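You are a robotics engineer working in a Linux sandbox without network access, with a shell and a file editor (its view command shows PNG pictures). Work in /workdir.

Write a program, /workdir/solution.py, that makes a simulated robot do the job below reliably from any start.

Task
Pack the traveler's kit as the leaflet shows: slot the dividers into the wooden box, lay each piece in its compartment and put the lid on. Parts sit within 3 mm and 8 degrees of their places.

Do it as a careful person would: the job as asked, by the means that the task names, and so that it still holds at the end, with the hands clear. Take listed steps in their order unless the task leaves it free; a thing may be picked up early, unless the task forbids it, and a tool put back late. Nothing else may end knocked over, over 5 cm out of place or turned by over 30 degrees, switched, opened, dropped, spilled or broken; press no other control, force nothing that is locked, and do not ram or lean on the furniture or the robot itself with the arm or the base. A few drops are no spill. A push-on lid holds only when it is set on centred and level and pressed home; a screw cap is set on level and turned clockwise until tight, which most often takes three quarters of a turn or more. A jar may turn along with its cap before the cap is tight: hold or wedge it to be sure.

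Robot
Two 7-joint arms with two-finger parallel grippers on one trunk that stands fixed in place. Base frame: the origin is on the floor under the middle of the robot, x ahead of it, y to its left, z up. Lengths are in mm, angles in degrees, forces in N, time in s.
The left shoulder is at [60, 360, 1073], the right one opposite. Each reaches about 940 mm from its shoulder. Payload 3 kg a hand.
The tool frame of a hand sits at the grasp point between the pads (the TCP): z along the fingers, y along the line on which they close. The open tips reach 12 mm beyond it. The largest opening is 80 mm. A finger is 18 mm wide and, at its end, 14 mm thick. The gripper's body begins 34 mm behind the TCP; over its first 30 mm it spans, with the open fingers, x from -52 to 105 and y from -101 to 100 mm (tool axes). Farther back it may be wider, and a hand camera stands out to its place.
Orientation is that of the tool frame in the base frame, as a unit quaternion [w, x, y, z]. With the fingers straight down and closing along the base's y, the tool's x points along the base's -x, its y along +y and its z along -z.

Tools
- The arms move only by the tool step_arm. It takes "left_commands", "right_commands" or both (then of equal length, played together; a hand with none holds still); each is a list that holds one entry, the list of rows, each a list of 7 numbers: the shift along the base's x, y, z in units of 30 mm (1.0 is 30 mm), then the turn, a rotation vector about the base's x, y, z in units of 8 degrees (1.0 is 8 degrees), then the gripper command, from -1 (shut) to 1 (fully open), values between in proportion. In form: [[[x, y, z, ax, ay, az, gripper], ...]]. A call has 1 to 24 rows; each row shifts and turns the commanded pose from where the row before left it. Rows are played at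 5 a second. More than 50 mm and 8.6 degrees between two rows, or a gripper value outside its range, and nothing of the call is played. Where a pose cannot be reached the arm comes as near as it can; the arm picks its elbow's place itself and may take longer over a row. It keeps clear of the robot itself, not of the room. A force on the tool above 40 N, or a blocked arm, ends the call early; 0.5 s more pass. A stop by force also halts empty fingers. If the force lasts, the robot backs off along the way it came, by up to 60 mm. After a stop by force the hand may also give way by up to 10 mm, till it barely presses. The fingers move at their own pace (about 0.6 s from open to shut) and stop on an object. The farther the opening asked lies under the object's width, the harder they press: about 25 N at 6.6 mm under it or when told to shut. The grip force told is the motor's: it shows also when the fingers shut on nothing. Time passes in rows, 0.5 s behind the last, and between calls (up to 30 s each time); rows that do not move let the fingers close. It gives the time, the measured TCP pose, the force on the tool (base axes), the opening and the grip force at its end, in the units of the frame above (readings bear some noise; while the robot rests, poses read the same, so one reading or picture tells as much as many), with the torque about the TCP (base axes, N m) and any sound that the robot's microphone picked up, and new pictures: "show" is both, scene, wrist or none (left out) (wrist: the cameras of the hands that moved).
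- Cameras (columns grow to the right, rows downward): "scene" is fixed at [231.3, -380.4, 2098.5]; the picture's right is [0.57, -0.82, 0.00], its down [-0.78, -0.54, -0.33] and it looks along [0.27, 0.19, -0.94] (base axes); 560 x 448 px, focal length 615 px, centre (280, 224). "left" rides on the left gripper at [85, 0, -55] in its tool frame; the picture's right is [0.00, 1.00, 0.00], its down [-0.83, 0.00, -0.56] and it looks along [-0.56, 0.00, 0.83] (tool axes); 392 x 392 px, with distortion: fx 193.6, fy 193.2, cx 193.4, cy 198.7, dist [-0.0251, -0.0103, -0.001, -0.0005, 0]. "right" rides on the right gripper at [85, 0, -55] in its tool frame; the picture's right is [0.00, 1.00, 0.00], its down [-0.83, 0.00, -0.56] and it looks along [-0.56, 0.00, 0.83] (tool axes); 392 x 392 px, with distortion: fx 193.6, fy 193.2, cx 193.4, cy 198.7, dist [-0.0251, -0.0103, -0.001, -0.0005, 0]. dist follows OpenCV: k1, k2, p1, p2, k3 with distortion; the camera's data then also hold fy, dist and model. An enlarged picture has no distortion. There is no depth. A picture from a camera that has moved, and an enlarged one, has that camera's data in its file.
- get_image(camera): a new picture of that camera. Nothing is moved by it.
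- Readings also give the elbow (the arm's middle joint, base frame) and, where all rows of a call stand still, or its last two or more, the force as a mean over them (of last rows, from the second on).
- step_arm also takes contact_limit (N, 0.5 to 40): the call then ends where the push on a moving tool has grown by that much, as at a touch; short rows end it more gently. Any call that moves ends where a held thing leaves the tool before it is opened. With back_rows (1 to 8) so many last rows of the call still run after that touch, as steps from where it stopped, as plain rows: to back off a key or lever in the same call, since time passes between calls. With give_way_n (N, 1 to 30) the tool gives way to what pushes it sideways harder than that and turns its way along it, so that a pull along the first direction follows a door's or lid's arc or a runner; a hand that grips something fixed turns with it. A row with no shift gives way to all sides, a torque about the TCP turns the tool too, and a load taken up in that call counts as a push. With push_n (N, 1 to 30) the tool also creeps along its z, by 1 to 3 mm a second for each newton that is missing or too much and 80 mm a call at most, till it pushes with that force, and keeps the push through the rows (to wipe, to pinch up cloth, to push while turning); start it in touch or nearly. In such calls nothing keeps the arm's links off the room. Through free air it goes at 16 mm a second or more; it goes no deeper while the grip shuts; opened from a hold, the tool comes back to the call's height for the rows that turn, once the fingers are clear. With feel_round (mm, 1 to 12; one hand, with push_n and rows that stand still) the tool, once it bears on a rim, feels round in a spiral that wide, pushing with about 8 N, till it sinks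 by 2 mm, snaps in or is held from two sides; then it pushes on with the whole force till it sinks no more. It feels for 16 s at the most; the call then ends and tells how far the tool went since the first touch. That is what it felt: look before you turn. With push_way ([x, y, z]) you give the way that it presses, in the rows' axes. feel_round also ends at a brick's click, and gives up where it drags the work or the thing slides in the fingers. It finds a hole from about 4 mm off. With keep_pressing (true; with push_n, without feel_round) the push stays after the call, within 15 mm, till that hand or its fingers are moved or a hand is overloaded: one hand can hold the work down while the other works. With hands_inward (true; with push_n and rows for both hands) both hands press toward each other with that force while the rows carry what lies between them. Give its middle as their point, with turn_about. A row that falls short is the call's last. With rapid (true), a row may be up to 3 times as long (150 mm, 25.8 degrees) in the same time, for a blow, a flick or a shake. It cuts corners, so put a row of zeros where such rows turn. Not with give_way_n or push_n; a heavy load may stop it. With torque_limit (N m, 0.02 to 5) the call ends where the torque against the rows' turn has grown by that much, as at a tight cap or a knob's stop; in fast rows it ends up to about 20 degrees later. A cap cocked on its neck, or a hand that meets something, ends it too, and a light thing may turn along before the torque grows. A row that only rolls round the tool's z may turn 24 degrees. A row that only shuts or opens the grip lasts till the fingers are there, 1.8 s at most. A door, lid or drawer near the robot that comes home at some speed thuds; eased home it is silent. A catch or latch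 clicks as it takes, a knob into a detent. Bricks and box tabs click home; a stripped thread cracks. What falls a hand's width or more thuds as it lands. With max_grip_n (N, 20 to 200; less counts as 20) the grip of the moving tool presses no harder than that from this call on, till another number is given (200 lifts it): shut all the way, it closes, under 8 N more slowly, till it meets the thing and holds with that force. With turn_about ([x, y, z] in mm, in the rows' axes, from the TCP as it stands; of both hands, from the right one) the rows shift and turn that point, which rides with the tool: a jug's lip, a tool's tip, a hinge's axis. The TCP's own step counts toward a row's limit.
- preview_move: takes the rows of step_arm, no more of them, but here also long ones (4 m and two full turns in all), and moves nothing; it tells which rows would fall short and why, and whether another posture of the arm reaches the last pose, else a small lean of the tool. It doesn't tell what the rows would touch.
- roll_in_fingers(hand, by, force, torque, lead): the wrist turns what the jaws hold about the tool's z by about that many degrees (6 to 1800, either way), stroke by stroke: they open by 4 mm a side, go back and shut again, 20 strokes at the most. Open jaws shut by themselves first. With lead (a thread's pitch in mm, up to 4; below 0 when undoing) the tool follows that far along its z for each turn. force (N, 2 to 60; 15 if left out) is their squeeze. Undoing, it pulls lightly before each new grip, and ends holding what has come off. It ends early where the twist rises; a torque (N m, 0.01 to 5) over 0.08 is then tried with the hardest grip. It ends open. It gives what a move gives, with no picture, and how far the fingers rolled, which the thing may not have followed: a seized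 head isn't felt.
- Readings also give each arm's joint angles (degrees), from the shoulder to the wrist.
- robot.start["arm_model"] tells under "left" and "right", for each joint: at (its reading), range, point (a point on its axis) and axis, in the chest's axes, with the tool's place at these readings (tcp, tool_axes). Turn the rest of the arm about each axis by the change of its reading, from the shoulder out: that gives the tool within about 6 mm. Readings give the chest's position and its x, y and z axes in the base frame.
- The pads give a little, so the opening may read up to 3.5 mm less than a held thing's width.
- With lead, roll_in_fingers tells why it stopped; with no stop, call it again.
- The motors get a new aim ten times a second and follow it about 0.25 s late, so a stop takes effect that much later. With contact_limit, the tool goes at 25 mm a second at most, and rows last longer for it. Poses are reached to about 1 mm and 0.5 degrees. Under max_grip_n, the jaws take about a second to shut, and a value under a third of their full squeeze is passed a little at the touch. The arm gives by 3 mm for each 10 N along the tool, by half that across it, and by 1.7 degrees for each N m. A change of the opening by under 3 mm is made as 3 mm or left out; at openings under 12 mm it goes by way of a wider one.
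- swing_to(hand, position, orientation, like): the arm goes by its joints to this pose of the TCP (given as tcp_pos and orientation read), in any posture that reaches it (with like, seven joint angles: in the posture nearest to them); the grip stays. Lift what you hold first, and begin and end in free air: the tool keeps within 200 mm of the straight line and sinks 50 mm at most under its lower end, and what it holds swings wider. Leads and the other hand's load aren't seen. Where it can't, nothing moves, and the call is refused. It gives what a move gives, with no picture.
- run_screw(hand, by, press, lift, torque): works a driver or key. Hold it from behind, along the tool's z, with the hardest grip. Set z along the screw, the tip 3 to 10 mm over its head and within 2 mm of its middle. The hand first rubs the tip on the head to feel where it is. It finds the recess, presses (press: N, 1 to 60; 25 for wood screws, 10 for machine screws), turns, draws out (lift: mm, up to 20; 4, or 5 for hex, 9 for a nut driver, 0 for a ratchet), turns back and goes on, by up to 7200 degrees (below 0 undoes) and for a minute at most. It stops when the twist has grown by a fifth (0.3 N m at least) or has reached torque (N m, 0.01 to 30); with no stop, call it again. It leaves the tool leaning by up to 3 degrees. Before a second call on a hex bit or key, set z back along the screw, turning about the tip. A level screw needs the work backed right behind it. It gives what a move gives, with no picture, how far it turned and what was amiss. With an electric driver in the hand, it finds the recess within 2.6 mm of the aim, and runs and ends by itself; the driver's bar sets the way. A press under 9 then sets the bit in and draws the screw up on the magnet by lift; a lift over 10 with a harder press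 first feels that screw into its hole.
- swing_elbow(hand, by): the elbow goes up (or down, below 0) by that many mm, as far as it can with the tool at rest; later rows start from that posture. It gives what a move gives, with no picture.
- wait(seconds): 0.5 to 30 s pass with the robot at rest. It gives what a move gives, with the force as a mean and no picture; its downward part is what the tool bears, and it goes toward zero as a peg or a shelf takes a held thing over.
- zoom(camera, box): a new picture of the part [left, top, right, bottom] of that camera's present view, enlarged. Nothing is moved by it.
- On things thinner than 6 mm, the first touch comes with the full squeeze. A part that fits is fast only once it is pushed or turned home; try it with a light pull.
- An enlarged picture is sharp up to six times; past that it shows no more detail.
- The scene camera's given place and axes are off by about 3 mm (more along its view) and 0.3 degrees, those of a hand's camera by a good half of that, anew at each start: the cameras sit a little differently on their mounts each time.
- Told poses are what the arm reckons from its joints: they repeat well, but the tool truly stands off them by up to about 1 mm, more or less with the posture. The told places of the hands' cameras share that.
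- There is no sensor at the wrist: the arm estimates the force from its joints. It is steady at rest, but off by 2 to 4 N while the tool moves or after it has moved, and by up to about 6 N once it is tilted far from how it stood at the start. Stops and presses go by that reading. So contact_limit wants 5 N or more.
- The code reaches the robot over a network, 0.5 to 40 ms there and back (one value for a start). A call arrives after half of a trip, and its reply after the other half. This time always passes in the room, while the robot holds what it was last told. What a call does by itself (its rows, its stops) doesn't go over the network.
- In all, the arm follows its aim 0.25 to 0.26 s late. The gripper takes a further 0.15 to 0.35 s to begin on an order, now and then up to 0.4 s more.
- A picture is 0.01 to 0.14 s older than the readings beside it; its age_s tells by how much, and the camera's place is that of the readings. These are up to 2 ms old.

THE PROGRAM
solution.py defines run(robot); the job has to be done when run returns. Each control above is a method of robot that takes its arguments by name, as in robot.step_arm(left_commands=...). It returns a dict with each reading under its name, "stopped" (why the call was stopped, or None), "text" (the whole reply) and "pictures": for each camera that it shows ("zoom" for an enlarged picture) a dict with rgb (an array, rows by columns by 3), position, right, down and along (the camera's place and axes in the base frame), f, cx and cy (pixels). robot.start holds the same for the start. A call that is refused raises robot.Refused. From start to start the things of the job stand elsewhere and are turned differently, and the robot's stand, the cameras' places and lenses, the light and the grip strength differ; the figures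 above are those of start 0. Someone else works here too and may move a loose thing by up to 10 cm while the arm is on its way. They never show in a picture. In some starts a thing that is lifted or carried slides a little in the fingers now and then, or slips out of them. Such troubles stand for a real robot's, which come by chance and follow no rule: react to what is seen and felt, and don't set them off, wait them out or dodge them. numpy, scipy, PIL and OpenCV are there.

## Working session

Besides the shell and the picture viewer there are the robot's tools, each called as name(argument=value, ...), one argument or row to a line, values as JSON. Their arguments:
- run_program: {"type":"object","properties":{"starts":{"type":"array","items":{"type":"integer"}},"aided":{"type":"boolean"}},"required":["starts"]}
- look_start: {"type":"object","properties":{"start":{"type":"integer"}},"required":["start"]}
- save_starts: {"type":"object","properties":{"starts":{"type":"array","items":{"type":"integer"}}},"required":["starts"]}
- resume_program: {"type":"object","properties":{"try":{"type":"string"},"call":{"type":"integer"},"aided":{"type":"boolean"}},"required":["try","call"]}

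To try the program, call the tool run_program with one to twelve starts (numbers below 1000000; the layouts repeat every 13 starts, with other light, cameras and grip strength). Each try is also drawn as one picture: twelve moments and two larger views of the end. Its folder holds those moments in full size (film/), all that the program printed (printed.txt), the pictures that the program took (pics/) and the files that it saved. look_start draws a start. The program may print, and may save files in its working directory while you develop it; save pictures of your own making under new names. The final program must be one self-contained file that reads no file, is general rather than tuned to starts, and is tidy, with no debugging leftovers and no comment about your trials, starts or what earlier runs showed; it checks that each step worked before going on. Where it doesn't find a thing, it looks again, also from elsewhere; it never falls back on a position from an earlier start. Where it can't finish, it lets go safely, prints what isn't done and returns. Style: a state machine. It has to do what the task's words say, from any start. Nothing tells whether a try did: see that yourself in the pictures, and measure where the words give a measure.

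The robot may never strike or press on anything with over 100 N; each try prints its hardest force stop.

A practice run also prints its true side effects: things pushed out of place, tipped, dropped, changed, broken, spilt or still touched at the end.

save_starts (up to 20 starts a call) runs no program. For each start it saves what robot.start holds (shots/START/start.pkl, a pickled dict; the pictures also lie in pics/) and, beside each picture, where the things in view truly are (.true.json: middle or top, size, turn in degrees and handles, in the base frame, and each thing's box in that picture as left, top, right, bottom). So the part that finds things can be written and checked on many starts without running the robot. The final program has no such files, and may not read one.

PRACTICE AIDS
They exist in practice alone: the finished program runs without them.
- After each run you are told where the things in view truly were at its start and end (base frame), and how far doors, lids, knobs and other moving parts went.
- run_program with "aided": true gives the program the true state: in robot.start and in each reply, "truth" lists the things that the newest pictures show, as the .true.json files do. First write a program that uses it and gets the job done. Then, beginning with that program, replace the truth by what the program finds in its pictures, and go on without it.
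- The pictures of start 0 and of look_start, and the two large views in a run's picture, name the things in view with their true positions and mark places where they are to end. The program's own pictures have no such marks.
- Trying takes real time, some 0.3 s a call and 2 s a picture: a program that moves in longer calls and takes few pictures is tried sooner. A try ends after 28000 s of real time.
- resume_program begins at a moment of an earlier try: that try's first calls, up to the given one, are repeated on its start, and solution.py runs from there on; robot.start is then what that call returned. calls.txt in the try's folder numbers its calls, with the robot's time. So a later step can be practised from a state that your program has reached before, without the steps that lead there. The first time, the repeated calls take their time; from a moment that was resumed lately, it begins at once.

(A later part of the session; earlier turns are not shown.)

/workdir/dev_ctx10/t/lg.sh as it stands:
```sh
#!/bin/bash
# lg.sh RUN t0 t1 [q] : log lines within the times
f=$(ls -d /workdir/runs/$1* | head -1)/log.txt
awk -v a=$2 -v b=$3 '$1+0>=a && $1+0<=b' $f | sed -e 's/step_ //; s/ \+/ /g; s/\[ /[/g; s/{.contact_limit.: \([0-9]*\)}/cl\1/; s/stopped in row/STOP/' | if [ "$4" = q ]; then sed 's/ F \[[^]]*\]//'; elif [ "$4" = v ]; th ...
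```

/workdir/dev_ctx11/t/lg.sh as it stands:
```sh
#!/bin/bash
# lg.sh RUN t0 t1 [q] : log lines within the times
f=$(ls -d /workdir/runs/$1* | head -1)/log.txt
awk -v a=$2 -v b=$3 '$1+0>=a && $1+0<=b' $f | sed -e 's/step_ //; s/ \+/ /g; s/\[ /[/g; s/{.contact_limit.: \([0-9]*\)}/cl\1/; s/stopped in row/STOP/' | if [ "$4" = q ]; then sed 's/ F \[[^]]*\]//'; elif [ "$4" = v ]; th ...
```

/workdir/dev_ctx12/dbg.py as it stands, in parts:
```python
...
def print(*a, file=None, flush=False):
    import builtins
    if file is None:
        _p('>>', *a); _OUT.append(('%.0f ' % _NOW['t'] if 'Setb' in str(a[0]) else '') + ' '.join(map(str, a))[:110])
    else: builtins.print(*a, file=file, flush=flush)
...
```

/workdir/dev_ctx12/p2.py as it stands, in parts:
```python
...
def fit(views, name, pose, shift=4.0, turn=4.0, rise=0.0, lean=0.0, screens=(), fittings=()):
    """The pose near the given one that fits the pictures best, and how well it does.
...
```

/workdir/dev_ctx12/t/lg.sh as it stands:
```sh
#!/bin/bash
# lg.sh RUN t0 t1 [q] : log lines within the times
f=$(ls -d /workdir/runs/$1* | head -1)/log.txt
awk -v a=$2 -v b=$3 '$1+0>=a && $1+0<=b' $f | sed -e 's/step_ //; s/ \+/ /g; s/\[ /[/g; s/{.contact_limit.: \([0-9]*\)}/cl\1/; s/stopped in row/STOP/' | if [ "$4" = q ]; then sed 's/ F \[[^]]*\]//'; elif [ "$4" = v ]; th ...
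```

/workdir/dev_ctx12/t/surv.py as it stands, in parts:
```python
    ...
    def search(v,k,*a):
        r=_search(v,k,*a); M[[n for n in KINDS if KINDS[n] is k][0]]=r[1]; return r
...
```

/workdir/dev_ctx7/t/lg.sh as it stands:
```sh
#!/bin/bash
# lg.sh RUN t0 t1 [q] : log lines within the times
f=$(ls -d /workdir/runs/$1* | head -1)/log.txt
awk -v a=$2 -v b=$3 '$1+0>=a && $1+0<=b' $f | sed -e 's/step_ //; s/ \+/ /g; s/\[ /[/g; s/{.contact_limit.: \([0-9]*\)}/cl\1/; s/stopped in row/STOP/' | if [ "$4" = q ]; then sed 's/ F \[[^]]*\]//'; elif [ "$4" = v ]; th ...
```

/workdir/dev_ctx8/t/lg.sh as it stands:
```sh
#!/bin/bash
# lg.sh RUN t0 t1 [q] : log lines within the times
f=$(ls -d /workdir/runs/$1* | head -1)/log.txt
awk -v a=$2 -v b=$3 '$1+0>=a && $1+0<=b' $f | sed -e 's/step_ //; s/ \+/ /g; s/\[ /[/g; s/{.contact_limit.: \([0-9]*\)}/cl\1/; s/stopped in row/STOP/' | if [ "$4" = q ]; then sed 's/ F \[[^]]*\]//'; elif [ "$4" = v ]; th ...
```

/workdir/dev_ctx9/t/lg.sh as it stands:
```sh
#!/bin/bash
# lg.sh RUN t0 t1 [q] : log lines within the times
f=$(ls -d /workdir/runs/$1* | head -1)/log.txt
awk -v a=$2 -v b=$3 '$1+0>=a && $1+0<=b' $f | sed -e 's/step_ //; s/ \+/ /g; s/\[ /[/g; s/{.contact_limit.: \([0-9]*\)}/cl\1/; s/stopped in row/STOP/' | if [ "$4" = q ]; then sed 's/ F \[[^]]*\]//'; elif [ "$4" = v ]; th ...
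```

```bash
cd /workdir && python3 - <<'E'
import glob,re
import numpy as np
rows=[];close=[]
for f in sorted(glob.glob('runs/0[2-5]*/log.txt')):
    if int(f.split('/')[1][:3])<28: continue
    st='';prev=''
    for l in open(f):
        if ' STATE ' in l: st=l.split('STATE ')[1].split()[0]
        m=re.search(r'ident(\d+) (bee|tree) tin v\[(\d+)\] q([\d.]+).*err \[ *([-\d.]+) +([-\d.]+) +([-\d.]+) *\] ([-\d.]+)',l)
        if m: rows.append((f.split('/')[1],st,int(m[1]),float(m[4]),round(np.hypot(float(m[5]),float(m[6])),1),float(m[8]),'ident' in prev))
        m=re.search(r'fit(\d+) box v\[(\d+)\] q([\d.]+).*moved \[ *([-\d.]+) +([-\d.]+) +([-\d.]+) *\](.*)',l)
        if m and st=='verify' and ' box v' in prev and np.hypot(float(m[4]),float(m[5]))>1.3: close.append((f.split('/')[1],prev.strip()[6:],l.strip()[6:]))
        prev=l
print(len(rows),np.percentile([abs(r[5]) for r in rows if not r[6]],[50,90,99]))
for r in rows:
    if abs(r[5])>2.6: print(r)
for c in close: print(*c,sep='\n   ')
E
```

```text
507 [0.4   1.    2.076]
('029_start42', 'choose', 57, 0.82, np.float64(2.2), -5.0, False)
('030_start59', 'choose', 101, 0.37, np.float64(7.4), -144.4, False)
('030_start59', 'choose', 102, 0.34, np.float64(1.9), -174.7, True)
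('030_start59', 'choose', 103, 0.26, np.float64(6.0), 166.0, True)
('032_start71', 'verify', 68, 0.74, np.float64(0.8), -3.0, True)
('034_start1002', 'verify', 53, 0.75, np.float64(0.6), 78.0, True)
('037_start105', 'verify', 53, 0.66, np.float64(0.3), -151.0, True)
('039_start105', 'verify', 150, 0.65, np.float64(3.3), 56.0, True)
('053_start137', 'verify', 58, 0.73, np.float64(0.7), -144.0, True)
('053_start193', 'verify', 59, 0.65, np.float64(1.0), 4.0, True)
('053_start193', 'verify', 66, 0.64, np.float64(0.1), 6.5, True)
('053_start193', 'verify', 67, 0.65, np.float64(0.1), 6.0, True)
('053_start193', 'verify', 72, 0.66, np.float64(0.9), -130.0, True)
('053_start193', 'verify', 78, 0.61, np.float64(3.8), -68.4, False)
('053_start193', 'verify', 87, 0.69, np.float64(4.6), -69.4, True)
028_start47
     fit52 box v[44] q0.86 [ 766.9 -138.3  741.4] -84.2/0.0 moved [-0.1  1.2  1.4] -0.1 err [ 0.9 -1.3  1.4] -0.2 tilt 0
     fit53 box v[45] q0.63 [ 764.8 -139.9  741.4] -84.2/0.0 moved [ 1.4 -2.3  0. ] -0.0 err [-1.2 -2.9  1.4] -0.2 tilt 0
028_start47
     fit71 box v[63] q0.89 [ 765.3 -139.5  739.1] -84.0/0.0 moved [-0.2 -0.7 -0.9] 0.0 err [-0.7 -1.5 -0.9] 0.0 tilt 0
     fit72 box v[64] q0.99 [ 766.8 -139.8  739.1] -84.0/0.0 moved [0.5 1.5 0. ] 0.0 err [ 0.8 -1.8 -0.9] 0.0 tilt 0
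053_start193
     fit55 box v[39] q0.59 [ 760.2 -145.4  742.8] 88.4/0.0 moved [-3.8  0.5  2.8] -0.1 err [ 0.2 -3.4  2.8] 0.4 tilt 0
     fit56 box v[40] q0.56 [ 760.1 -147.   742.8] 88.4/0.0 moved [-1.6  0.1  0. ] 0.0 err [ 0.1 -5.   2.8] 0.4 tilt 0
053_start193
     fit63 box v[46] q0.58 [ 760.3 -144.7  742.9] 88.5/0.0 moved [-3.   0.3  2.9] 0.0 err [-0.7 -2.7  2.9] 0.5 tilt 0
     fit64 box v[47] q0.60 [ 760.1 -141.1  742.9] 88.5/0.0 moved [3.6 0.3 0. ] 0.0 err [-0.9  0.9  2.9] 0.5 tilt 0
053_start193
     fit68 box v[50] q0.58 [ 760.4 -145.   742.9] 88.5/0.0 moved [-0.3 -0.1  2.9] 0.0 err [-0.6 -3.   2.9] 0.5 tilt 0
     fit69 box v[51] q0.60 [ 760.3 -141.3  742.9] 88.5/0.0 moved [3.8 0.2 0. ] -0.0 err [-0.7  0.7  2.9] 0.5 tilt 0
053_start193
     fit76 box v[57] q0.58 [ 760.9 -145.1  743. ] 88.6/0.0 moved [-3.8 -0.2  3. ] 0.1 err [-0.1 -3.1  3. ] -0.4 tilt 0
     fit77 box v[58] q0.60 [ 760.6 -146.6  743. ] 88.6/0.0 moved [-1.4  0.2  0. ] -0.0 err [-0.4 -4.6  3. ] -0.4 tilt 0
053_start193
     fit84 box v[64] q0.58 [ 761.  -145.4  743.1] 88.6/0.0 moved [-4.1 -0.   3.1] 0.1 err [ 0.  -3.4  3.1] -0.4 tilt 0
     fit85 box v[65] q0.57 [ 760.9 -146.9  743.1] 88.6/0.0 moved [-1.4  0.1  0. ] 0.0 err [-0.1 -4.9  3.1] -0.4 tilt 0
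```

```bash
cd /workdir && W=190 dev/t/lg.sh 053_start191 140 165 v | head -50
```

```text
 143.7 fit32 box v[16] q0.91 [746.1 -119.7 740.4] 97.8/0.0 moved [0.3 -0.2 0.4] 0.1 err [0.1 0.3 0.4] -0.2 tilt 0
 143.7 fit33 long divider v[17] q0.96 [746.4 -119.7 745.4] 97.8/0.0 moved [-0. -0.3 0. ] -0.0 err [0.4 0.3 0.4] -0.2 tilt 0
 143.7 off long divider [-0. -0.3 0. ] -0.0 lean 0.0
 143.7 STATE choose long divider
 147.6 sign first short divider 0.0
 147.6 ident34 first short divider v[18] q0.97 [602.3 159. 744. ] 83.0/0.0 moved [0.4 -1.4 0. ] -0.1 err [0.3 0. 0. ] 180.0 tilt 0
 147.6 STATE plan_packing first short divider
 147.6 STATE fetch first short divider
 152.8 fit35 first short divider v[19] q1.00 [602.3 159. 744. ] 83.0/0.0 moved [0. 0. 0.] -0.0 err [0.3 0. 0. ] 180.0 tilt 0
 158.0 STATE level first short divider
```

```bash
cd /workdir && python3 - <<'E'
import glob,re
import numpy as np
Q=[]
for f in sorted(glob.glob('runs/0[2-5]*/log.txt')):
    if int(f.split('/')[1][:3])<28: continue
    st='';prev=''
    for l in open(f):
        if ' STATE ' in l: st=l.split('STATE ')[1].split()[0]
        m=re.search(r'fit(\d+) box v\[(\d+)\] q([\d.]+).*moved \[ *([-\d.]+) +([-\d.]+) +([-\d.]+) *\](.*)',l)
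        if m and st=='verify' and ' box v' in prev:
            Q.append(float(m[3]))
            if Q[-1]<0.76 and '193' not in f: print(f.split('/')[1],l.strip()[6:])
        prev=l
print(len(Q),np.percentile(Q,[1,5,10,25,50]))
E
awk '$1>=147 && $1<=170' runs/053_start191/log.txt | cut -c1-230; grep -n -i -E "force|stop" runs/053_start191/printed.txt | head
```

```text
028_start42   fit66 box v[49] q0.74 [ 754.2 -141.9  739.5] -85.3/0.0 moved [-0.9  0.1  0. ] 0.0 err [ 1.2  0.1 -0.5] -0.3 tilt 0
028_start42   fit80 box v[55] q0.69 [ 753.5 -142.2  740.9] -85.3/0.0 moved [ 0.7 -0.6  0. ] -0.0 err [ 0.5 -0.2  0.9] -0.3 tilt 0
028_start42   fit109 box v[67] q0.67 [ 753.4 -142.3  741.4] -85.3/0.0 moved [ 0.7 -0.9  0. ] -0.0 err [ 0.4 -0.3  1.4] -0.3 tilt 0
028_start42   fit125 box v[74] q0.67 [ 753.2 -142.1  741.5] -85.3/0.0 moved [ 0.8 -0.9  0. ] -0.0 err [ 0.2 -0.1  1.5] -0.3 tilt 0
028_start42   fit139 box v[80] q0.75 [ 754.  -142.3  741. ] -85.3/0.0 moved [ 0.7 -0.5  0. ] 0.0 err [ 1.  -0.3  1. ] -0.3 tilt 0
028_start43   fit80 box v[58] q0.75 [ 744.7 -222.9  740.1] -90.4/0.0 moved [0.2 0.3 0. ] 0.0 err [ 1.7 -0.9  0.1] 0.6 tilt 0
028_start45   fit89 box v[73] q0.64 [ 747.3 -114.4  740.2] -79.7/0.0 moved [-0.   0.2  0. ] -0.0 err [0.3 0.6 0.2] 0.3 tilt 0
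028_start47   fit53 box v[45] q0.63 [ 764.8 -139.9  741.4] -84.2/0.0 moved [ 1.4 -2.3  0. ] -0.0 err [-1.2 -2.9  1.4] -0.2 tilt 0
029_start55   fit55 box v[47] q0.67 [ 738.2 -141.9  740.4] -80.6/0.0 moved [0.3 0.6 0. ] 0.0 err [ 0.2 -0.9  0.4] 0.4 tilt 0
031_start63   fit78 box v[52] q0.60 [ 760.7 -143.   740. ] 88.7/0.0 moved [ 0.3 -0.   0. ] 0.0 err [0.7 0.  0. ] -0.3 tilt 0
031_start63   fit124 box v[97] q0.72 [ 762.7 -144.2  740.4] 88.8/0.0 moved [ 0.  -0.4  0. ] 0.0 err [ 1.7 -0.2  0.4] -0.2 tilt 0
031_start63   fit142 box v[115] q0.72 [ 762.2 -144.4  740.4] 88.8/0.0 moved [ 0.  -0.4  0. ] 0.0 err [ 1.2 -0.4  0.4] -0.2 tilt 0
031_start63   fit150 box v[122] q0.70 [ 762.4 -144.4  740.3] 88.8/0.0 moved [ 0.  -0.4  0. ] 0.0 err [ 1.4 -0.4  0.3] -0.2 tilt 0
031_start63   fit156 box v[128] q0.75 [ 762.5 -144.1  740.4] 88.8/0.0 moved [ 0.2 -0.4  0. ] 0.0 err [ 1.5 -0.1  0.4] -0.2 tilt 0
031_start63   fit159 box v[131] q0.63 [ 762.1 -144.2  740.3] 88.7/0.0 moved [ 0.3 -0.3  0. ] -0.0 err [ 1.1 -0.2  0.3] -0.3 tilt 0
031_start63   fit162 box v[134] q0.66 [ 762.1 -144.3  740.1] 88.8/0.0 moved [ 0.3 -0.5  0. ] 0.0 err [ 1.1 -0.3  0.1] -0.2 tilt 0
031_start66   fit50 box v[42] q0.75 [ 757.6 -141.8  740.2] -72.2/0.0 moved [0.2 0.3 0. ] -0.0 err [ 0.6 -0.8  0.2] -0.2 tilt 0
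031_start66   fit117 box v[91] q0.66 [ 706.9 -137.1  740.2] -68.5/0.0 moved [-0.2  0.4  0. ] -0.0 err [ 0.9 -0.1  0.2] -0.5 tilt 0
031_start67   fit90 box v[69] q0.67 [ 744.8 -138.6  740.4] -88.9/0.0 moved [0.7 0.2 0. ] -0.0 err [-0.2 -0.6  0.4] 0.1 tilt 0
032_start66   fit50 box v[42] q0.75 [ 756.4 -141.3  740.1] -72.0/0.0 moved [-0.1  0.1  0. ] 0.0 err [ 0.4 -0.3  0.1] 0.0 tilt 0
032_start68   fit84 box v[76] q0.64 [ 752.5 -140.9  740.2] -85.2/0.0 moved [-0.1  0.3  0. ] 0.0 err [0.5 0.1 0.2] -0.2 tilt 0
032_start68   fit132 box v[119] q0.70 [ 751.9 -141.1  740.3] -85.3/0.0 moved [-0.1 -0.2  0. ] 0.0 err [-0.1 -0.1  0.3] -0.3 tilt 0
032_start73   fit160 box v[134] q0.65 [ 764.7 -134.3  740.7] -84.8/0.0 moved [ 0.3 -0.1  0. ] 0.0 err [-0.3 -0.3  0.7] 0.2 tilt 0
032_start74   fit50 box v[42] q0.68 [ 746.5 -118.9  740.1] 97.2/0.0 moved [ 0.3 -0.1  0. ] 0.0 err [0.5 1.1 0.1] 0.2 tilt 0
032_start74   fit58 box v[50] q0.74 [ 746.9 -118.9  740.6] 97.2/0.0 moved [ 0.  -0.1  0. ] 0.0 err [0.9 1.1 0.6] 0.2 tilt 0
032_start74   fit91 box v[83] q0.71 [ 747.2 -118.8  740.2] 97.3/0.0 moved [-0.2 -0.4  0. ] 0.0 err [0.2 0.2 0.2] 0.3 tilt 0
032_start74   fit107 box v[99] q0.71 [ 747.5 -119.1  740.5] 97.3/0.0 moved [-0.3 -0.4  0. ] -0.0 err [ 0.5 -0.1  0.5] 0.3 tilt 0
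032_start74   fit113 box v[105] q0.70 [ 747.5 -118.6  740.4] 97.3/0.0 moved [-0.2 -0.4  0. ] 0.0 err [0.5 0.4 0.4] 0.3 tilt 0
032_start74   fit125 box v[117] q0.67 [ 747.5 -118.9  740. ] 97.3/0.0 moved [ 0.2 -0.1  0. ] 0.0 err [ 0.5  0.1 -0. ] 0.3 tilt 0
034_start1002   fit50 box v[42] q0.75 [ 754.6 -141.1  740.1] -71.9/0.0 moved [0.  0.2 0. ] 0.0 err [-0.4 -1.1  0.1] 0.1 tilt 0
037_start1002   fit60 box v[51] q0.71 [ 761.7 -121.6  739.9] -61.5/0.0 moved [0.6 0.  0. ] -0.0 err [-0.3 -0.6 -0.1] -0.5 tilt 0
037_start1002   fit74 box v[64] q0.54 [ 761.7 -121.2  740. ] -61.5/0.0 moved [0.8 0.4 0. ] 0.0 err [-0.3 -0.2 -0. ] -0.5 tilt 0
039_start105   fit73 box v[57] q0.70 [ 762.5 -110.8  740.5] -61.7/0.0 moved [0.1 0.  0. ] -0.0 err [ 0.5 -0.8  0.5] 0.3 tilt 0
039_start105   fit144 box v[128] q0.48 [702.5 -74.  738. ] -41.9/0.0 moved [1.1 0.5 0. ] 0.0 err [ 4.5 -3.  -2. ] 0.1 tilt 0
039_start105   fit147 box v[131] q0.46 [702.6 -73.9 737.5] -41.9/0.0 moved [1.  0.5 0. ] 0.0 err [ 4.6 -2.9 -2.5] 0.1 tilt 0
039_start118   fit93 box v[71] q0.75 [ 747.1 -150.2  740.2] -52.7/0.0 moved [0.3 0.1 0. ] -0.0 err [ 0.1 -0.2  0.2] 0.3 tilt 0
053_start148   fit73 box v[47] q0.73 [ 750.9 -150.3  740.2] -92.7/0.0 moved [0.1 0.3 0. ] -0.0 err [ 0.9 -0.3  0.2] 0.3 tilt 0
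053_start157   fit169 box v[137] q0.67 [703.6 -62.7 740.4] -36.3/0.0 moved [0.1 0.1 0. ] 0.0 err [-0.4  1.3  0.4] 0.7 tilt 0
053_start167   fit100 box v[84] q0.74 [ 762.6 -145.3  740. ] 89.6/0.0 moved [-0.  -0.2  0. ] -0.0 err [ 1.6 -0.3  0. ] 0.6 tilt 0
053_start167   fit116 box v[100] q0.73 [ 762.6 -145.3  740.1] 89.6/0.0 moved [-0.  -0.3  0. ] 0.0 err [ 1.6 -0.3  0.1] 0.6 tilt 0
053_start167   fit122 box v[106] q0.73 [ 762.3 -145.2  739.8] 89.6/0.0 moved [-0.  -0.3  0. ] 0.0 err [ 1.3 -0.2 -0.2] 0.6 tilt 0
053_start167   fit131 box v[115] q0.75 [ 761.  -145.6  740.2] 89.4/0.0 moved [0.2 0.4 0. ] -0.0 err [-0.  -0.6  0.2] 0.4 tilt 0
053_start191   fit147 box v[119] q0.74 [ 747.2 -120.3  740.6] 97.7/0.0 moved [ 0.1 -0.2  0. ] -0.0 err [0.2 0.7 0.6] -0.3 tilt 0
053_start199   fit139 box v[120] q0.74 [ 744.  -222.4  740.2] -91.1/0.0 moved [0.3 0.2 0. ] 0.0 err [ 1.  -0.4  0.2] -0.1 tilt 0
053_start212   fit86 box v[69] q0.70 [ 739.8 -220.5  740.1] -90.4/0.0 moved [0.4 0.  0. ] 0.0 err [-0.2 -0.5  0.1] -0.4 tilt 0
590 [0.6   0.71  0.769 0.84  0.91 ]
 147.6   sign first short divider 0.0
 147.6   ident34 first short divider v[18] q0.97 [602.3 159.  744. ] 83.0/0.0 moved [ 0.4 -1.4  0. ] -0.1 err [0.3 0.  0. ] 180.0 tilt 0
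 147.6 STATE plan_packing first short divider
 147.6 STATE fetch first short divider
 149.6 #101 step_ r n7 [604.6, 178.0, 909.7] yaw 83.2 lean 0.3 w 40.0 F [0.8, -0.3, 0.7] q [40, 51, 7, 65, -6, 65, -36, -161]   
 150.7 #102 swing r n0 [604.4, 177.6, 909.8] yaw 83.0 lean 0.0 w 40.0 F [-0.4, 0.2, 0.9] q [50, 51, -8, 66, 7, 64, -41, -142]   
 151.8 #103 step_ r n3 [604.5, 178.1, 827.8] yaw 83.0 lean 0.2 w 40.0 F [-0.8, -0.5, 1.8] q [49, 57, -7, 66, 7, 57, -41, -132]   
 152.8   fit35 first short divider v[19] q1.00 [602.3 159.  744. ] 83.0/0.0 moved [0. 0. 0.] -0.0 err [0.3 0.  0. ] 180.0 tilt 0
 154.0 #106 step_ r n3 [605.3, 178.0, 785.3] yaw 83.0 lean 0.2 w 16.0 F [-1.2, 0.1, 2.6] q [48, 62, -6, 64, 6, 54, -41, -128]   
 155.7 #107 step_ r n6 [604.9, 177.7, 766.8] yaw 83.0 lean 0.2 w 16.0 F [-0.8, -0.2, 1.8] q [48, 64, -6, 62, 6, 53, -41, -126] {'contact_limit': 10}  
 156.7 #108 step_ r n1 [604.8, 178.3, 767.2] yaw 83.0 lean 0.2 w 2.2 F [-0.7, -1.2, 1.7] q [48, 64, -6, 62, 6, 54, -41, -126]  stopped in row 1 (right hand): the force on the tool passed its limit at 40 N (the readings are from af
 158.0 #109 step_ r n4 [604.7, 178.3, 782.4] yaw 83.0 lean 0.2 w 2.2 F [0.1, 0.2, -0.5] q [48, 62, -6, 64, 6, 54, -41, -128]   
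 158.0 STATE level first short divider
 159.1 #110 step_ r n3 [605.0, 178.4, 831.2] yaw 83.0 lean 0.2 w 2.2 F [-0.6, -0.9, -0.3] q [48, 57, -6, 66, 6, 57, -41, -134]   
 162.0 #111 step_ r n12 [697.3, -37.4, 831.4] yaw 43.5 lean 0.0 w 2.2 F [-0.8, 0.1, 0.6] q [38, 47, -15, 85, 14, 49, -24, -198]   
 164.7 #112 step_ r n11 [781.8, -232.3, 831.0] yaw 7.8 lean 0.2 w 2.2 F [-1.3, -0.3, 1.4] q [26, 52, -22, 78, 22, 54, -9, -256]   
 165.8 #113 swing r n0 [781.3, -231.4, 831.0] yaw 7.8 lean 0.2 w 2.2 F [-1.3, -1.1, 0.4] q [17, 50, -9, 79, 8, 52, -2, -287]   
 168.8 #114 step_ r n13 [782.3, -230.9, 803.4] yaw 7.8 lean 0.2 w 2.2 F [-0.8, -1.2, 1.9] q [16, 53, -8, 78, 8, 50, -2, -286] {'contact_limit': 12} stopped in row 12 (right hand): the force on the tool changed by as much as was as
```

```bash
cd /workdir && grep -l "passed its limit" runs/0[3-5]*/log.txt | while read f; do echo $f; grep "passed its limit" $f | cut -c1-120; done; W=175 dev/t/lg.sh 053_start137 560 900 v | grep -v "STATE choose" | head -150
```

```text
runs/053_start191/log.txt
 156.7 #108 step_ r n1 [604.8, 178.3, 767.2] yaw 83.0 lean 0.2 w 2.2 F [-0.7, -1.2, 1.7] q [48, 64, -6, 62, 6, 54, -41, 
 566.2 fit110 box v[90] q0.92 [766.3 -127.8 739.8] -73.5/0.0 moved [0.4 -1.2 -0.2] 0.2 err [0.3 -0.8 -0.2] 0.5 tilt 0
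 566.2 fit111 box v[91] q0.98 [766.2 -127.8 739.8] -73.5/0.0 moved [-0. -0. 0.] 0.0 err [0.2 -0.8 -0.2] 0.5 tilt 0
 566.2 sign manila tags 0.165
 566.2 ident112 manila tags v[92] q0.95 [752.9 -203.1 744.8] -73.7/0.0 moved [-0.5 0.3 0. ] -0.2 err [-0.1 -0.1 0.1] 0.3 tilt 0
 566.2 off manila tags [-0.5 0.3 0. ] -0.2 lean 0.0
 571.2 sign red tape 0.0
 571.2 ident113 red tape v[93] q0.98 [933.6 -458.3 740. ] 0.0/0.0 moved [-1.9 0.8 0. ] 0.0 err [0.6 -0.3 0.5] 34.0 tilt 0
 571.2 STATE plan_packing red tape
 571.2 STATE plan_clearing red tape
 571.2 STATE drag red tape
 594.7 sign red tape 0.0
 594.7 ident114 red tape v[94] q0.06 [866.2 -415.1 740. ] 0.3/0.0 moved [-8.1 8.2 0. ] -0.0 err [-26.8 16.9 -9.5] -33.7 tilt 90
 594.7 sign red tape 0.0
 594.7 ident115 red tape v[95] q0.04 [865.8 -412.4 740. ] 0.3/0.0 moved [-8.5 10.9 0. ] -0.0 err [-27.2 19.6 -9.5] -33.7 tilt 90
 594.7 sign red tape 0.0
 594.7 ident116 red tape v[95] q0.29 [890.7 -432. 740. ] 0.0/0.0 moved [-1.3 -0. 0. ] 0.0 err [-2.3 -0. -9.5] -34.0 tilt 90
 594.7 SETBACK the red tape is not where it was
 594.7 >> Setback: the red tape is not where it was.
 594.7 STATE recover red tape
 596.3 STATE survey red tape
 613.4 fit117 box v[96, 97, 98] q0.94 [766.5 -127.7 739.7] 106.4/0.0 moved [-1.7 -0. -0.3] 1.4 err [0.5 -0.7 -0.3] -179.6 tilt 0
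 613.4 fit118 lid v[96, 97, 98] q0.99 [791.8 137.9 740. ] 97.0/0.0 moved [-0. -0.2 0. ] -0.1 err [-0.2 -0.1 -10.5] 180.0 tilt 0
 613.4 fit119 divider rest v[96, 97, 98] q0.75 [609.4 137.1 740. ] 84.4/0.0 moved [-0.1 -0.2 0. ] -0.0 
 613.4 fit120 red tape v[96, 97, 98] q0.18 [881.3 -420.4 740. ] 0.3/0.0 moved [7. 2.8 0. ] -0.0 err [-11.7 11.6 -9.5] -33.7 tilt 90
 613.4 fit121 key rest v[96, 97, 98] q0.84 [596.7 -65.3 740. ] 114.4/0.0 moved [0.2 -0.1 0. ] -0.0 
 613.4 fit122 red tape v[96, 97, 98] q0.47 [899.9 -434.2 740. ] 0.0/0.0 moved [5.9 -2.2 0. ] 0.0 err [6.9 -2.2 -9.5] -34.0 tilt 90
 618.9 sign red tape 0.0
 618.9 ident123 red tape v[99] q0.27 [897.8 -430.2 740. ] 0.0/0.0 moved [-2.1 4. 0. ] 0.0 err [4.8 1.8 -9.5] -34.0 tilt 90
 618.9 sign red tape 0.0
 618.9 ident124 red tape v[100] q0.32 [900.7 -434.5 740. ] 0.0/0.0 moved [0.8 -0.4 0. ] 0.0 err [7.7 -2.5 -9.5] -34.0 tilt 90
 618.9 sign red tape 0.0
 618.9 ident125 red tape v[100] q0.31 [894.4 -436.4 740. ] 0.0/0.0 moved [0.4 -4.4 0. ] 0.0 err [1.4 -4.4 -9.5] -34.0 tilt 90
 618.9 SETBACK the red tape is not where it was
 618.9 >> Setback: the red tape is not where it was.
 618.9 STATE recover red tape
 620.5 STATE survey red tape
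 636.7 fit126 box v[101, 102, 103] q0.94 [766.8 -127.7 739.7] 106.4/0.0 moved [-0.9 3.5 -0.3] 1.4 err [0.8 -0.7 -0.3] -179.6 tilt 0
 636.7 fit127 lid v[101, 102, 103] q0.99 [791.9 137.8 740. ] 97.0/0.0 moved [-0.1 -0.2 0. ] 0.1 err [-0.1 -0.2 -10.5] -180.0 tilt 0
 636.7 fit128 divider rest v[101, 102, 103] q0.75 [609.5 137.1 740. ] 84.5/0.0 moved [0.1 -0.1 0. ] 0.1 
 636.7 fit129 red tape v[101, 102, 103] q0.46 [900.4 -434.3 740. ] 0.0/0.0 moved [0.5 -0.1 0. ] 0.0 err [7.4 -2.3 -9.5] -34.0 tilt 90
 636.7 fit130 key rest v[101, 102, 103] q0.83 [597.1 -65.5 740. ] 114.5/0.0 moved [-0.4 -0.2 0. ] 0.0 
 636.7 fit131 red tape v[101, 102, 103] q0.45 [899.6 -433.9 740. ] 0.0/0.0 moved [5.6 -1.9 0. ] 0.0 err [6.6 -1.9 -9.5] -34.0 tilt 90
 642.9 sign red tape 0.0
 642.9 ident132 red tape v[104] q0.31 [898.7 -429.7 740. ] 0.0/0.0 moved [-0.8 4.2 0. ] 0.0 err [5.7 2.3 -9.5] -34.0 tilt 90
 642.9 sign red tape 0.0
 642.9 ident133 red tape v[105] q0.30 [898.3 -431.7 740. ] 0.0/0.0 moved [-1.2 2.2 0. ] 0.0 err [5.3 0.3 -9.5] -34.0 tilt 90
 642.9 sign red tape 0.0
 642.9 ident134 red tape v[105] q0.29 [894.1 -436.3 740. ] 0.0/0.0 moved [0.1 -4.3 0. ] 0.0 err [1.1 -4.3 -9.5] -34.0 tilt 90
 642.9 SETBACK the red tape is not where it was
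 642.9 >> Setback: the red tape is not where it was.
 642.9 STATE recover red tape
 644.4 STATE survey red tape
 661.8 fit135 box v[106, 107, 108] q0.94 [766.7 -127.8 740.1] 106.4/0.0 moved [-2. -0.2 0.1] 1.4 err [0.7 -0.8 0.1] -179.6 tilt 0
 661.8 fit136 lid v[106, 107, 108] q0.99 [792.1 137.8 740. ] 97.0/0.0 moved [-0. -0.2 0. ] -0.0 err [0.1 -0.2 -10.5] -180.0 tilt 0
 661.8 fit137 divider rest v[106, 107, 108] q0.76 [609.6 137.1 740. ] 84.5/0.0 moved [-0. -0.1 0. ] 0.0 
 661.8 fit138 red tape v[106, 107, 108] q0.46 [900.3 -434. 740. ] 0.0/0.0 moved [0.8 -0.1 0. ] 0.0 err [7.3 -2. -9.5] -34.0 tilt 90
 661.8 fit139 key rest v[106, 107, 108] q0.83 [597.1 -65.5 740. ] 114.6/0.0 moved [0. -0. 0.] 0.1 
 661.8 fit140 red tape v[106, 107, 108] q0.49 [899.6 -433.6 740. ] 0.0/0.0 moved [5.6 -1.6 0. ] 0.0 err [6.6 -1.6 -9.5] -34.0 tilt 90
 669.1 rummage141 red tape v[109, 110] q0.38 [895.6 -429.9 744.8] 0.0/18.0 moved [-4. 3.8 4.8] 0.0 err [0.5 1.2 -5. ] -34.0 tilt 90
 672.8 sign red tape 0.0
 672.8 ident142 red tape v[111] q0.34 [901. -434.4 740. ] 0.0/0.0 moved [1.3 -0.8 0. ] 0.0 err [8. -2.4 -9.5] -34.0 tilt 90
 672.8 sign red tape 0.0
 672.8 ident143 red tape v[112] q0.37 [900.9 -434.4 740. ] 0.0/0.0 moved [1.2 -0.8 0. ] 0.0 err [7.9 -2.4 -9.5] -34.0 tilt 90
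 672.8 sign red tape 0.0
 672.8 ident144 red tape v[112] q0.31 [894.6 -436.3 740. ] 0.0/0.0 moved [0.6 -4.3 0. ] 0.0 err [1.6 -4.3 -9.5] -34.0 tilt 90
 672.8 STATE plan_packing red tape
 672.8 STATE plan_clearing red tape
 672.8 STATE fetch red tape
 679.1 fit145 red tape v[113] q0.29 [905.7 -432.9 740. ] 0.0/0.0 moved [4.8 1.5 0. ] 0.0 err [12.7 -0.9 -9.5] -34.0 tilt 90
 679.1 sign red tape 0.0
 684.8 STATE stage red tape
 697.6 sign red tape 0.0
 697.6 ident146 red tape v[114] q0.14 [840.4 -436.7 740. ] 0.0/0.0 moved [0.7 -6.6 0. ] 0.0 err [21.4 -5.7 -9.5] -19.0 tilt 90
 697.6 sign red tape 0.0
 697.6 ident147 red tape v[115] q0.16 [832.5 -440.8 740. ] 0.0/0.0 moved [-7.3 -10.7 0. ] 0.0 err [13.5 -9.8 -9.5] -19.0 tilt 90
 697.6 sign red tape 0.0
 697.6 ident148 red tape v[115] q0.28 [825.2 -437.5 740. ] 0.0/0.0 moved [3.2 -7.5 0. ] 0.0 err [6.2 -6.5 -9.5] -19.0 tilt 90
 697.6 STATE plan_packing red tape
 697.6 STATE fetch red tape
 700.8 fit149 red tape v[116] q0.23 [828.1 -437.8 740. ] 0.0/0.0 moved [2.8 -0.3 0. ] 0.0 err [9.1 -6.8 -9.5] -19.0 tilt 90
 700.8 sign red tape 0.0
 706.2 held150 red tape v[117] q0.30 [830.9 -438.4 745.8] 0.1/4.8 moved [2.9 -0.4 5.8] 0.1 err [18.5 -4.5 -4.7] 16.1 tilt 90
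 706.2 slip xyz [-4.5 0.4 -5.8] pitch 4.8
 707.5 STATE lay red tape
 716.4 held151 red tape v[118] q0.48 [796.6 -106. 814.8] 76.5/5.1 moved [-1. 0.9 0.4] 0.0 err [7.9 16.6 -4.7] 16.5 tilt 90
 716.4 slip xyz [1.1 0.6 -0.5] pitch 0.2
 716.4 fit152 box v[119] q0.88 [766.3 -127.7 739.6] -73.5/0.0 moved [-0.2 -0.4 -0.4] 0.1 err [0.3 -0.7 -0.4] 0.5 tilt 0
 723.5 STATE verify red tape
 729.0 fit153 box v[120] q0.87 [766.5 -127.8 739.8] -73.4/0.0 moved [0.1 0.2 -0.2] 0.0 err [0.5 -0.8 -0.2] 0.6 tilt 0
 729.0 fit154 box v[121] q0.98 [766.6 -128. 739.8] -73.4/0.0 moved [0.3 -0. 0. ] 0.0 err [0.6 -1. -0.2] 0.6 tilt 0
 729.0 sign red tape 0.0
 729.0 ident155 red tape v[122] q0.29 [790.3 -113.3 759.8] -73.4/0.0 moved [3.1 -7.5 0. ] 0.0 err [1.3 7.7 -9.7] -135.4 tilt 90
 729.0 sign red tape 0.0
 729.0 ident156 red tape v[123] q0.47 [788.8 -113.6 759.8] -73.4/0.0 moved [3. -9.1 0. ] 0.0 err [-0.2 7.4 -9.7] -135.4 tilt 90
 729.0 sign red tape 0.0
 729.0 ident157 red tape v[123] q0.41 [791.1 -118.8 759.8] 0.0/0.0 moved [13.1 -6.8 0. ] 0.0 err [2.1 2.2 -9.7] -62.0 tilt 90
 729.0 off red tape [3. -9.1 0. ] 0.0 lean 0.0
 729.0 >> 729 red [3. -9.1] 0
 731.1 sign red tape 0.0
 731.1 ident158 red tape v[124] q0.26 [790.5 -113.2 760. ] -73.4/0.0 moved [0.4 1.6 0. ] -0.0 err [1.5 7.8 -9.5] -135.4 tilt 90
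 731.1 sign red tape 0.0
 731.1 ident159 red tape v[125] q0.34 [790.1 -113.4 760. ] -73.4/0.0 moved [0.4 1.3 0. ] -0.0 err [1.1 7.6 -9.5] -135.4 tilt 90
 731.1 sign red tape 0.0
 731.1 ident160 red tape v[125] q0.41 [790.8 -118.6 760. ] 0.0/0.0 moved [-3.2 1.4 0. ] 0.0 err [1.8 2.4 -9.5] -62.0 tilt 90
 731.1 STATE plan_packing red tape
 731.1 STATE fetch red tape
 734.7 fit161 red tape v[126] q0.39 [790. -119.8 760. ] 0.0/0.0 moved [-0.7 -1.2 0. ] 0.0 err [1. 1.2 -9.5] -62.0 tilt 90
 734.7 sign red tape 0.0
 740.2 held162 red tape v[127] q0.49 [786.7 -124.2 757.2] -0.0/1.3 moved [-3.3 -4.4 -2.8] -0.0 err [-0.5 -1.3 -12.3] -43.0 tilt 89
 740.2 slip xyz [5.9 -0.8 2.8] pitch -1.3
 741.5 STATE lay red tape
 747.6 held163 red tape v[128] q0.26 [795.3 -107. 800.8] -73.6/3.1 moved [2.1 3.4 -2.8] -0.0 err [1.9 -0.8 -14.7] -43.6 tilt 90
 747.6 slip xyz [-3.2 1. 2.5] pitch -1.8
 747.6 fit164 box v[129] q0.79 [766.5 -128. 740.3] -73.4/0.0 moved [0.2 -0. 0.3] 0.1 err [0.5 -1. 0.3] 0.6 tilt 0
 754.0 STATE verify red tape
 759.4 fit165 box v[130] q0.87 [766.5 -127.8 739.8] -73.4/0.0 moved [-0.2 0.1 -0.2] -0.1 err [0.5 -0.8 -0.2] 0.6 tilt 0
 759.4 fit166 box v[131] q0.97 [766.5 -128. 739.8] -73.4/0.0 moved [0.3 -0.1 0. ] 0.0 err [0.5 -1. -0.2] 0.6 tilt 0
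 759.4 sign red tape 0.0
 759.4 ident167 red tape v[132] q0.32 [790.5 -111.9 759.8] -73.4/0.0 moved [1.9 -6.9 0. ] 0.0 err [-5.5 -2.9 -7.7] -32.4 tilt 89
 759.4 sign red tape 0.0
 759.4 ident168 red tape v[133] q0.34 [790.7 -111.3 759.8] -73.4/0.0 moved [1.4 -6.6 0. ] 0.0 err [-5.3 -2.3 -7.7] -32.4 tilt 89
 759.4 sign red tape 0.0
 759.4 ident169 red tape v[133] q0.37 [798.3 -110.3 759.8] 0.0/0.0 moved [0.3 7.7 0. ] 0.0 err [2.3 -1.3 -7.7] 41.0 tilt 89
 759.4 off red tape [2.5 1. 0. ] 73.4 lean 0.0
 759.4 >> 759 red [2.5 1. ] 73
 761.5 sign red tape 0.0
 761.5 ident170 red tape v[134] q0.32 [798. -110.3 760. ] -0.0/0.0 moved [-0.3 -0.4 0. ] 0.0 err [2. -1.3 -7.5] 41.0 tilt 89
 761.5 sign red tape 0.0
 761.5 ident171 red tape v[135] q0.39 [798. -110.3 760. ] -0.0/0.0 moved [-0.3 -0.3 0. ] 0.0 err [2. -1.3 -7.5] 41.0 tilt 89
 761.5 sign red tape 0.0
 761.5 ident172 red tape v[135] q0.49 [794.5 -108.8 760. ] 0.0/0.0 moved [2.5 11.2 0. ] 0.0 err [-1.5 0.2 -7.5] 41.0 tilt 89
 761.5 STATE plan_packing red tape
 761.5 STATE fetch red tape
 765.3 fit173 red tape v[136] q0.30 [794.8 -107. 760. ] 0.0/0.0 moved [0.3 1.8 0. ] 0.0 err [-1.2 2. -7.5] 41.0 tilt 89
 765.3 sign red tape 0.0
 770.6 held174 red tape v[137] q0.56 [793.8 -106.4 756.8] -0.0/0.6 moved [-1.1 0.2 -3.2] -0.0 err [-4.2 1.6 -10.7] 16.0 tilt 90
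 770.6 slip xyz [0.9 -0.1 3.2] pitch 0.6
 772.0 STATE lay red tape
 778.1 held175 red tape v[138] q0.45 [798.2 -106.3 800.4] 76.4/0.5 moved [3.4 -1.5 -2.6] 0.0 err [0.2 -1.4 -14.1] 15.4 tilt 90
 778.1 slip xyz [-3.1 -0.6 2.6] pitch -1.2
 778.1 fit176 box v[139] q0.88 [766.6 -127.6 739.8] -73.5/0.0 moved [-0.1 0.2 -0.2] -0.0 err [0.6 -0.6 -0.2] 0.5 tilt 0
 784.2 STATE verify red tape
 789.0 fit177 box v[140] q0.87 [766.7 -127.7 739.7] -73.5/0.0 moved [0.1 -0. -0.3] 0.0 err [0.7 -0.7 -0.3] 0.5 tilt 0
 789.0 fit178 box v[141] q0.97 [766.7 -128. 739.7] -73.5/0.0 moved [0.3 -0.1 0. ] -0.0 err [0.7 -1. -0.3] 0.5 tilt 0
 789.0 sign red tape 0.0
 789.0 ident179 red tape v[142] q0.34 [792.2 -112.2 759.7] -73.5/0.0 moved [2.6 -5.5 0. ] -0.0 err [-5.8 -4.2 -7.8] -129.5 tilt 86
 789.0 sign red tape 0.0
 789.0 ident180 red tape v[143] q0.34 [793.1 -110.4 759.7] -73.5/0.0 moved [1.2 -4.2 0. ] -0.0 err [-4.9 -2.4 -7.8] -129.5 tilt 86
 789.0 sign red tape 0.0
 789.0 ident181 red tape v[143] q0.42 [800.9 -111.6 759.7] 0.0/0.0 moved [6.9 -9.6 0. ] 0.0 err [2.9 -3.6 -7.8] -56.0 tilt 86
```

```bash
cd /workdir && W=175 dev/t/lg.sh 053_start137 789 960 v | grep -E "red|STATE (fit|verify_lid|finish)" | grep -v -E "STATE choose|sign" | tail -42; awk '$1>=571 && $1<=595' runs/053_start137/log.txt | cut -c1-250; ls runs/053_start137; cat runs/053_start137/printed.txt | tail -30
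```

```text
 820.0 >> 820 red [-0.4 -5.3] 0
 822.1 ident194 red tape v[154] q0.35 [790.5 -109.1 760. ] -73.4/0.0 moved [-0.1 -0.9 0. ] -0.0 err [-7.5 -2.1 -7.5] -56.4 tilt 100
 822.1 ident195 red tape v[155] q0.35 [790.6 -109.1 760. ] -73.4/0.0 moved [-0. -0.8 0. ] -0.0 err [-7.4 -2.1 -7.5] -56.4 tilt 100
 822.1 ident196 red tape v[155] q0.40 [796.2 -107.8 760. ] 0.0/0.0 moved [0.2 10.2 0. ] 0.0 err [-1.8 -0.8 -7.5] 17.0 tilt 100
 822.1 STATE plan_packing red tape
 822.1 STATE fetch red tape
 826.7 fit197 red tape v[156] q0.34 [795.9 -105.2 760. ] 0.0/0.0 moved [-0.3 2.6 0. ] 0.0 err [-2.1 1.8 -7.5] 17.0 tilt 100
 832.0 held198 red tape v[157] q0.48 [794.2 -106.3 762. ] -0.0/2.3 moved [-1.6 -1.3 2. ] -0.0 err [-1.6 -1.1 -5.5] 19.0 tilt 97
 833.3 STATE lay red tape
 838.4 held199 red tape v[158] q0.19 [794.9 -106.6 813.3] -73.5/7.3 moved [-0.7 -0.2 4.7] -0.1 err [-0.3 0.9 -1.3] 18.5 tilt 97
 846.4 STATE verify red tape
 851.6 ident203 red tape v[162] q0.30 [790.2 -108.2 760. ] -73.4/0.0 moved [-1.9 -6.1 0. ] 0.0 err [10.2 -1.2 -2.5] 85.6 tilt 14
 851.6 ident204 red tape v[163] q0.38 [785.7 -106.9 760. ] -73.4/0.0 moved [-4.4 -10.1 0. ] 0.0 err [5.7 0.1 -2.5] 85.6 tilt 14
 851.6 ident205 red tape v[163] q0.38 [785.6 -106.8 760. ] 0.0/0.0 moved [3.6 -0.8 0. ] 0.0 err [5.6 0.2 -2.5] 159.0 tilt 14
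 851.6 off red tape [-4.4 -10.1 0. ] 0.0 lean 0.0
 851.6 >> 852 red [-4.4 -10.1] 0
 853.7 ident206 red tape v[164] q0.36 [782. -107.3 760. ] -73.4/0.0 moved [-0.5 -3.8 0. ] 0.0 err [2. -0.3 -2.5] 85.6 tilt 14
 853.7 ident207 red tape v[165] q0.43 [781.9 -107.3 760. ] -73.4/0.0 moved [-0.5 -3.8 0. ] 0.0 err [1.9 -0.3 -2.5] 85.6 tilt 14
 853.7 ident208 red tape v[165] q0.38 [785.6 -107. 760. ] 0.0/0.0 moved [3.6 -1. 0. ] 0.0 err [5.6 0. -2.5] 159.0 tilt 14
 853.7 STATE plan_packing red tape
 853.7 STATE fetch red tape
 857.9 fit209 red tape v[166] q0.40 [786.6 -107.6 760. ] -73.4/0.0 moved [1.6 4.3 0. ] 0.0 err [6.6 -0.6 -2.5] 85.6 tilt 14
 863.2 held210 red tape v[167] q0.43 [783.1 -104.4 760. ] -73.5/3.6 moved [-3.7 -2.8 -0. ] -0.1 err [2.5 -0.6 -2.5] 92.5 tilt 9
 864.5 STATE lay red tape
 867.3 held211 red tape v[168] q0.39 [791.2 -105.2 806. ] -73.7/5.1 moved [-0.8 -1.3 0.8] -0.0 err [1.8 -0.5 -1.5] 92.3 tilt 9
 874.1 STATE verify red tape
 879.5 ident215 red tape v[172] q0.97 [790.3 -103.7 759.8] -73.4/0.0 moved [-6. -5. 0.] -0.0 err [0.3 0.3 0.3] 93.6 tilt 0
 879.5 off red tape [-6. -5. 0.] -0.0 lean 0.0
 879.5 >> 880 red [-6. -5.] 0
 881.4 ident216 red tape v[173] q0.97 [789.9 -103.8 760. ] -73.4/0.0 moved [0.3 -0.5 0. ] -0.0 err [-0.1 0.2 0.5] 93.6 tilt 0
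 881.4 STATE plan_packing red tape
 881.4 STATE fetch red tape
 885.2 fit217 red tape v[174] q0.98 [790.2 -103.8 760. ] -73.4/0.0 moved [0. 0.3 0. ] -0.0 err [0.2 0.2 0.5] 93.6 tilt 0
 890.0 held218 red tape v[175] q0.87 [793.7 -105.1 757.9] -73.5/1.7 moved [2.3 3. -2.1] -0.0 err [3.5 -1. -2.6] 93.5 tilt 0
 891.3 STATE lay red tape
 894.4 held219 red tape v[176] q0.87 [800.2 -110.1 804.3] -88.2/1.6 moved [-0.1 -0. -0. ] 0.0 err [4. -2. -2.2] 93.8 tilt 0
 900.4 STATE verify red tape
 905.7 ident223 red tape v[180] q0.98 [795.5 -108.7 759.6] -73.4/0.0 moved [0.1 -1.1 0. ] -0.0 err [0.5 -0.7 0.1] 108.6 tilt 0
 905.7 off red tape [0.1 -1.1 0. ] -0.0 lean 0.0
 946.2 ident236 red tape v[192] q0.98 [795.5 -108.5 759.8] -73.4/0.0 moved [0.1 -1.2 0. ] 0.0 err [0.5 -0.5 0.3] 108.6 tilt 0
 946.2 off red tape [0.1 -1.2 0. ] 0.0 lean 0.0
 946.2 STATE verify red tape
 571.2   sign red tape 0.0
 571.2   ident113 red tape v[93] q0.98 [ 933.6 -458.3  740. ] 0.0/0.0 moved [-1.9  0.8  0. ] 0.0 err [ 0.6 -0.3  0.5] 34.0 tilt 0
 571.2 STATE plan_packing red tape
 571.2 STATE plan_clearing red tape
 571.2 STATE drag red tape
 573.0 #475 step_ r n3 [809.9, -350.2, 959.4] yaw -6.4 lean 0.2 w 14.0 F [0.3, -1.3, -0.1] q [8, 44, -11, 70, 9, 66, 3, -335]   
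 574.3 #476 step_ r n4 [810.1, -350.3, 959.8] yaw -14.5 lean 18.0 w 14.0 F [-0.3, -0.8, 0.4] q [13, 35, -14, 92, 9, 36, 11, -324]   
 576.0 #477 step_ r n5 [932.9, -435.3, 959.5] yaw -13.8 lean 29.8 w 14.0 F [0.2, 0.2, 0.4] q [1, 58, -11, 55, 12, 37, 5, -369]   
 577.8 #478 step_ r n6 [932.9, -435.7, 782.9] yaw -13.8 lean 29.9 w 14.0 F [-1.2, -1.3, 0.7] q [-1, 80, -9, 41, 12, 29, 6, -378]   
 579.7 #479 step_ r n10 [934.0, -434.9, 772.0] yaw -13.8 lean 29.9 w 14.0 F [0.1, -1.2, 1.4] q [-1, 84, -9, 36, 12, 31, 7, -380] {'contact_limit': 5} stopped in row 7 (right hand): the force on the tool changed by as much as was asked; the commanded 
 580.9 #480 step_ r n6 [934.0, -435.2, 772.0] yaw -13.8 lean 29.9 w 14.0 F [-0.7, -1.2, 2.6] q [-1, 84, -9, 36, 11, 31, 7, -380] {'contact_limit': 5} stopped in row 3 (right hand): the force on the tool changed by as much as was asked; the commanded 
 586.2 #481 step_ r n24 [879.1, -403.9, 761.3] yaw -13.8 lean 29.9 w 14.0 F [-0.3, -0.7, 1.4] q [3, 66, -8, 72, 14, 13, 5, -352] {'push_n': 8, 'push_way': [0, 0, -1]}  
 587.7 #482 step_ r n5 [873.8, -400.5, 757.8] yaw -13.6 lean 30.2 w 14.0 F [0.5, -1.2, 6.8] q [4, 66, -8, 73, 14, 11, 5, -350] {'push_n': 8, 'push_way': [0, 0, -1]}  
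 588.8 #483 step_ r n3 [872.6, -400.0, 765.0] yaw -13.6 lean 30.0 w 14.0 F [-0.2, -0.7, 0.8] q [4, 65, -8, 75, 14, 11, 5, -349]   
 588.8 STATE choose red tape
 590.1 #484 step_ r n4 [871.8, -400.2, 879.7] yaw -13.6 lean 30.0 w 14.0 F [0.2, -0.7, 0.2] q [6, 50, -10, 83, 12, 18, 5, -345]   
 591.2 #485 step_ r n3 [809.3, -350.5, 879.8] yaw -14.5 lean 17.8 w 14.0 F [0.6, -1.3, 1.2] q [12, 42, -12, 93, 10, 29, 10, -322]   
 592.6 #486 step_ r n4 [809.3, -349.5, 880.3] yaw -4.8 lean 0.3 w 14.0 F [0.4, -0.4, 1.9] q [7, 49, -9, 73, 8, 59, 2, -336]   
 593.7 #487 step_ r n3 [827.6, -419.3, 880.0] yaw -4.7 lean 0.3 w 14.0 F [-0.2, 1.3, 1.0] q [1, 54, -9, 64, 8, 63, -3, -366]   
 594.7   sign red tape 0.0
 594.7   ident114 red tape v[94] q0.06 [ 866.2 -415.1  740. ] 0.3/0.0 moved [-8.1  8.2  0. ] -0.0 err [-26.8  16.9  -9.5] -33.7 tilt 90
 594.7   sign red tape 0.0
 594.7   ident115 red tape v[95] q0.04 [ 865.8 -412.4  740. ] 0.3/0.0 moved [-8.5 10.9  0. ] -0.0 err [-27.2  19.6  -9.5] -33.7 tilt 90
 594.7   sign red tape 0.0
 594.7   ident116 red tape v[95] q0.29 [ 890.7 -432.   740. ] 0.0/0.0 moved [-1.3 -0.   0. ] 0.0 err [-2.3 -0.  -9.5] -34.0 tilt 90
 594.7 SETBACK the red tape is not where it was
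 594.7 >> Setback: the red tape is not where it was.
 594.7 STATE recover red tape
calls.txt
film
film.png
log.pkl
log.txt
pics
printed.txt
solution.py
327 tree [0.6 1.1] -11
502 Setback: the fingers found no manila tags.
595 Setback: the red tape is not where it was.
619 Setback: the red tape is not where it was.
643 Setback: the red tape is not where it was.
729 red  [ 3.  -9.1] 0
759 red  [2.5 1. ] 73
789 red  [4.5 3. ] 73
820 red  [-0.4 -5.3] 0
852 red  [ -4.4 -10.1] 0
880 red  [-6. -5.] 0
pics 216 cpu 43
```

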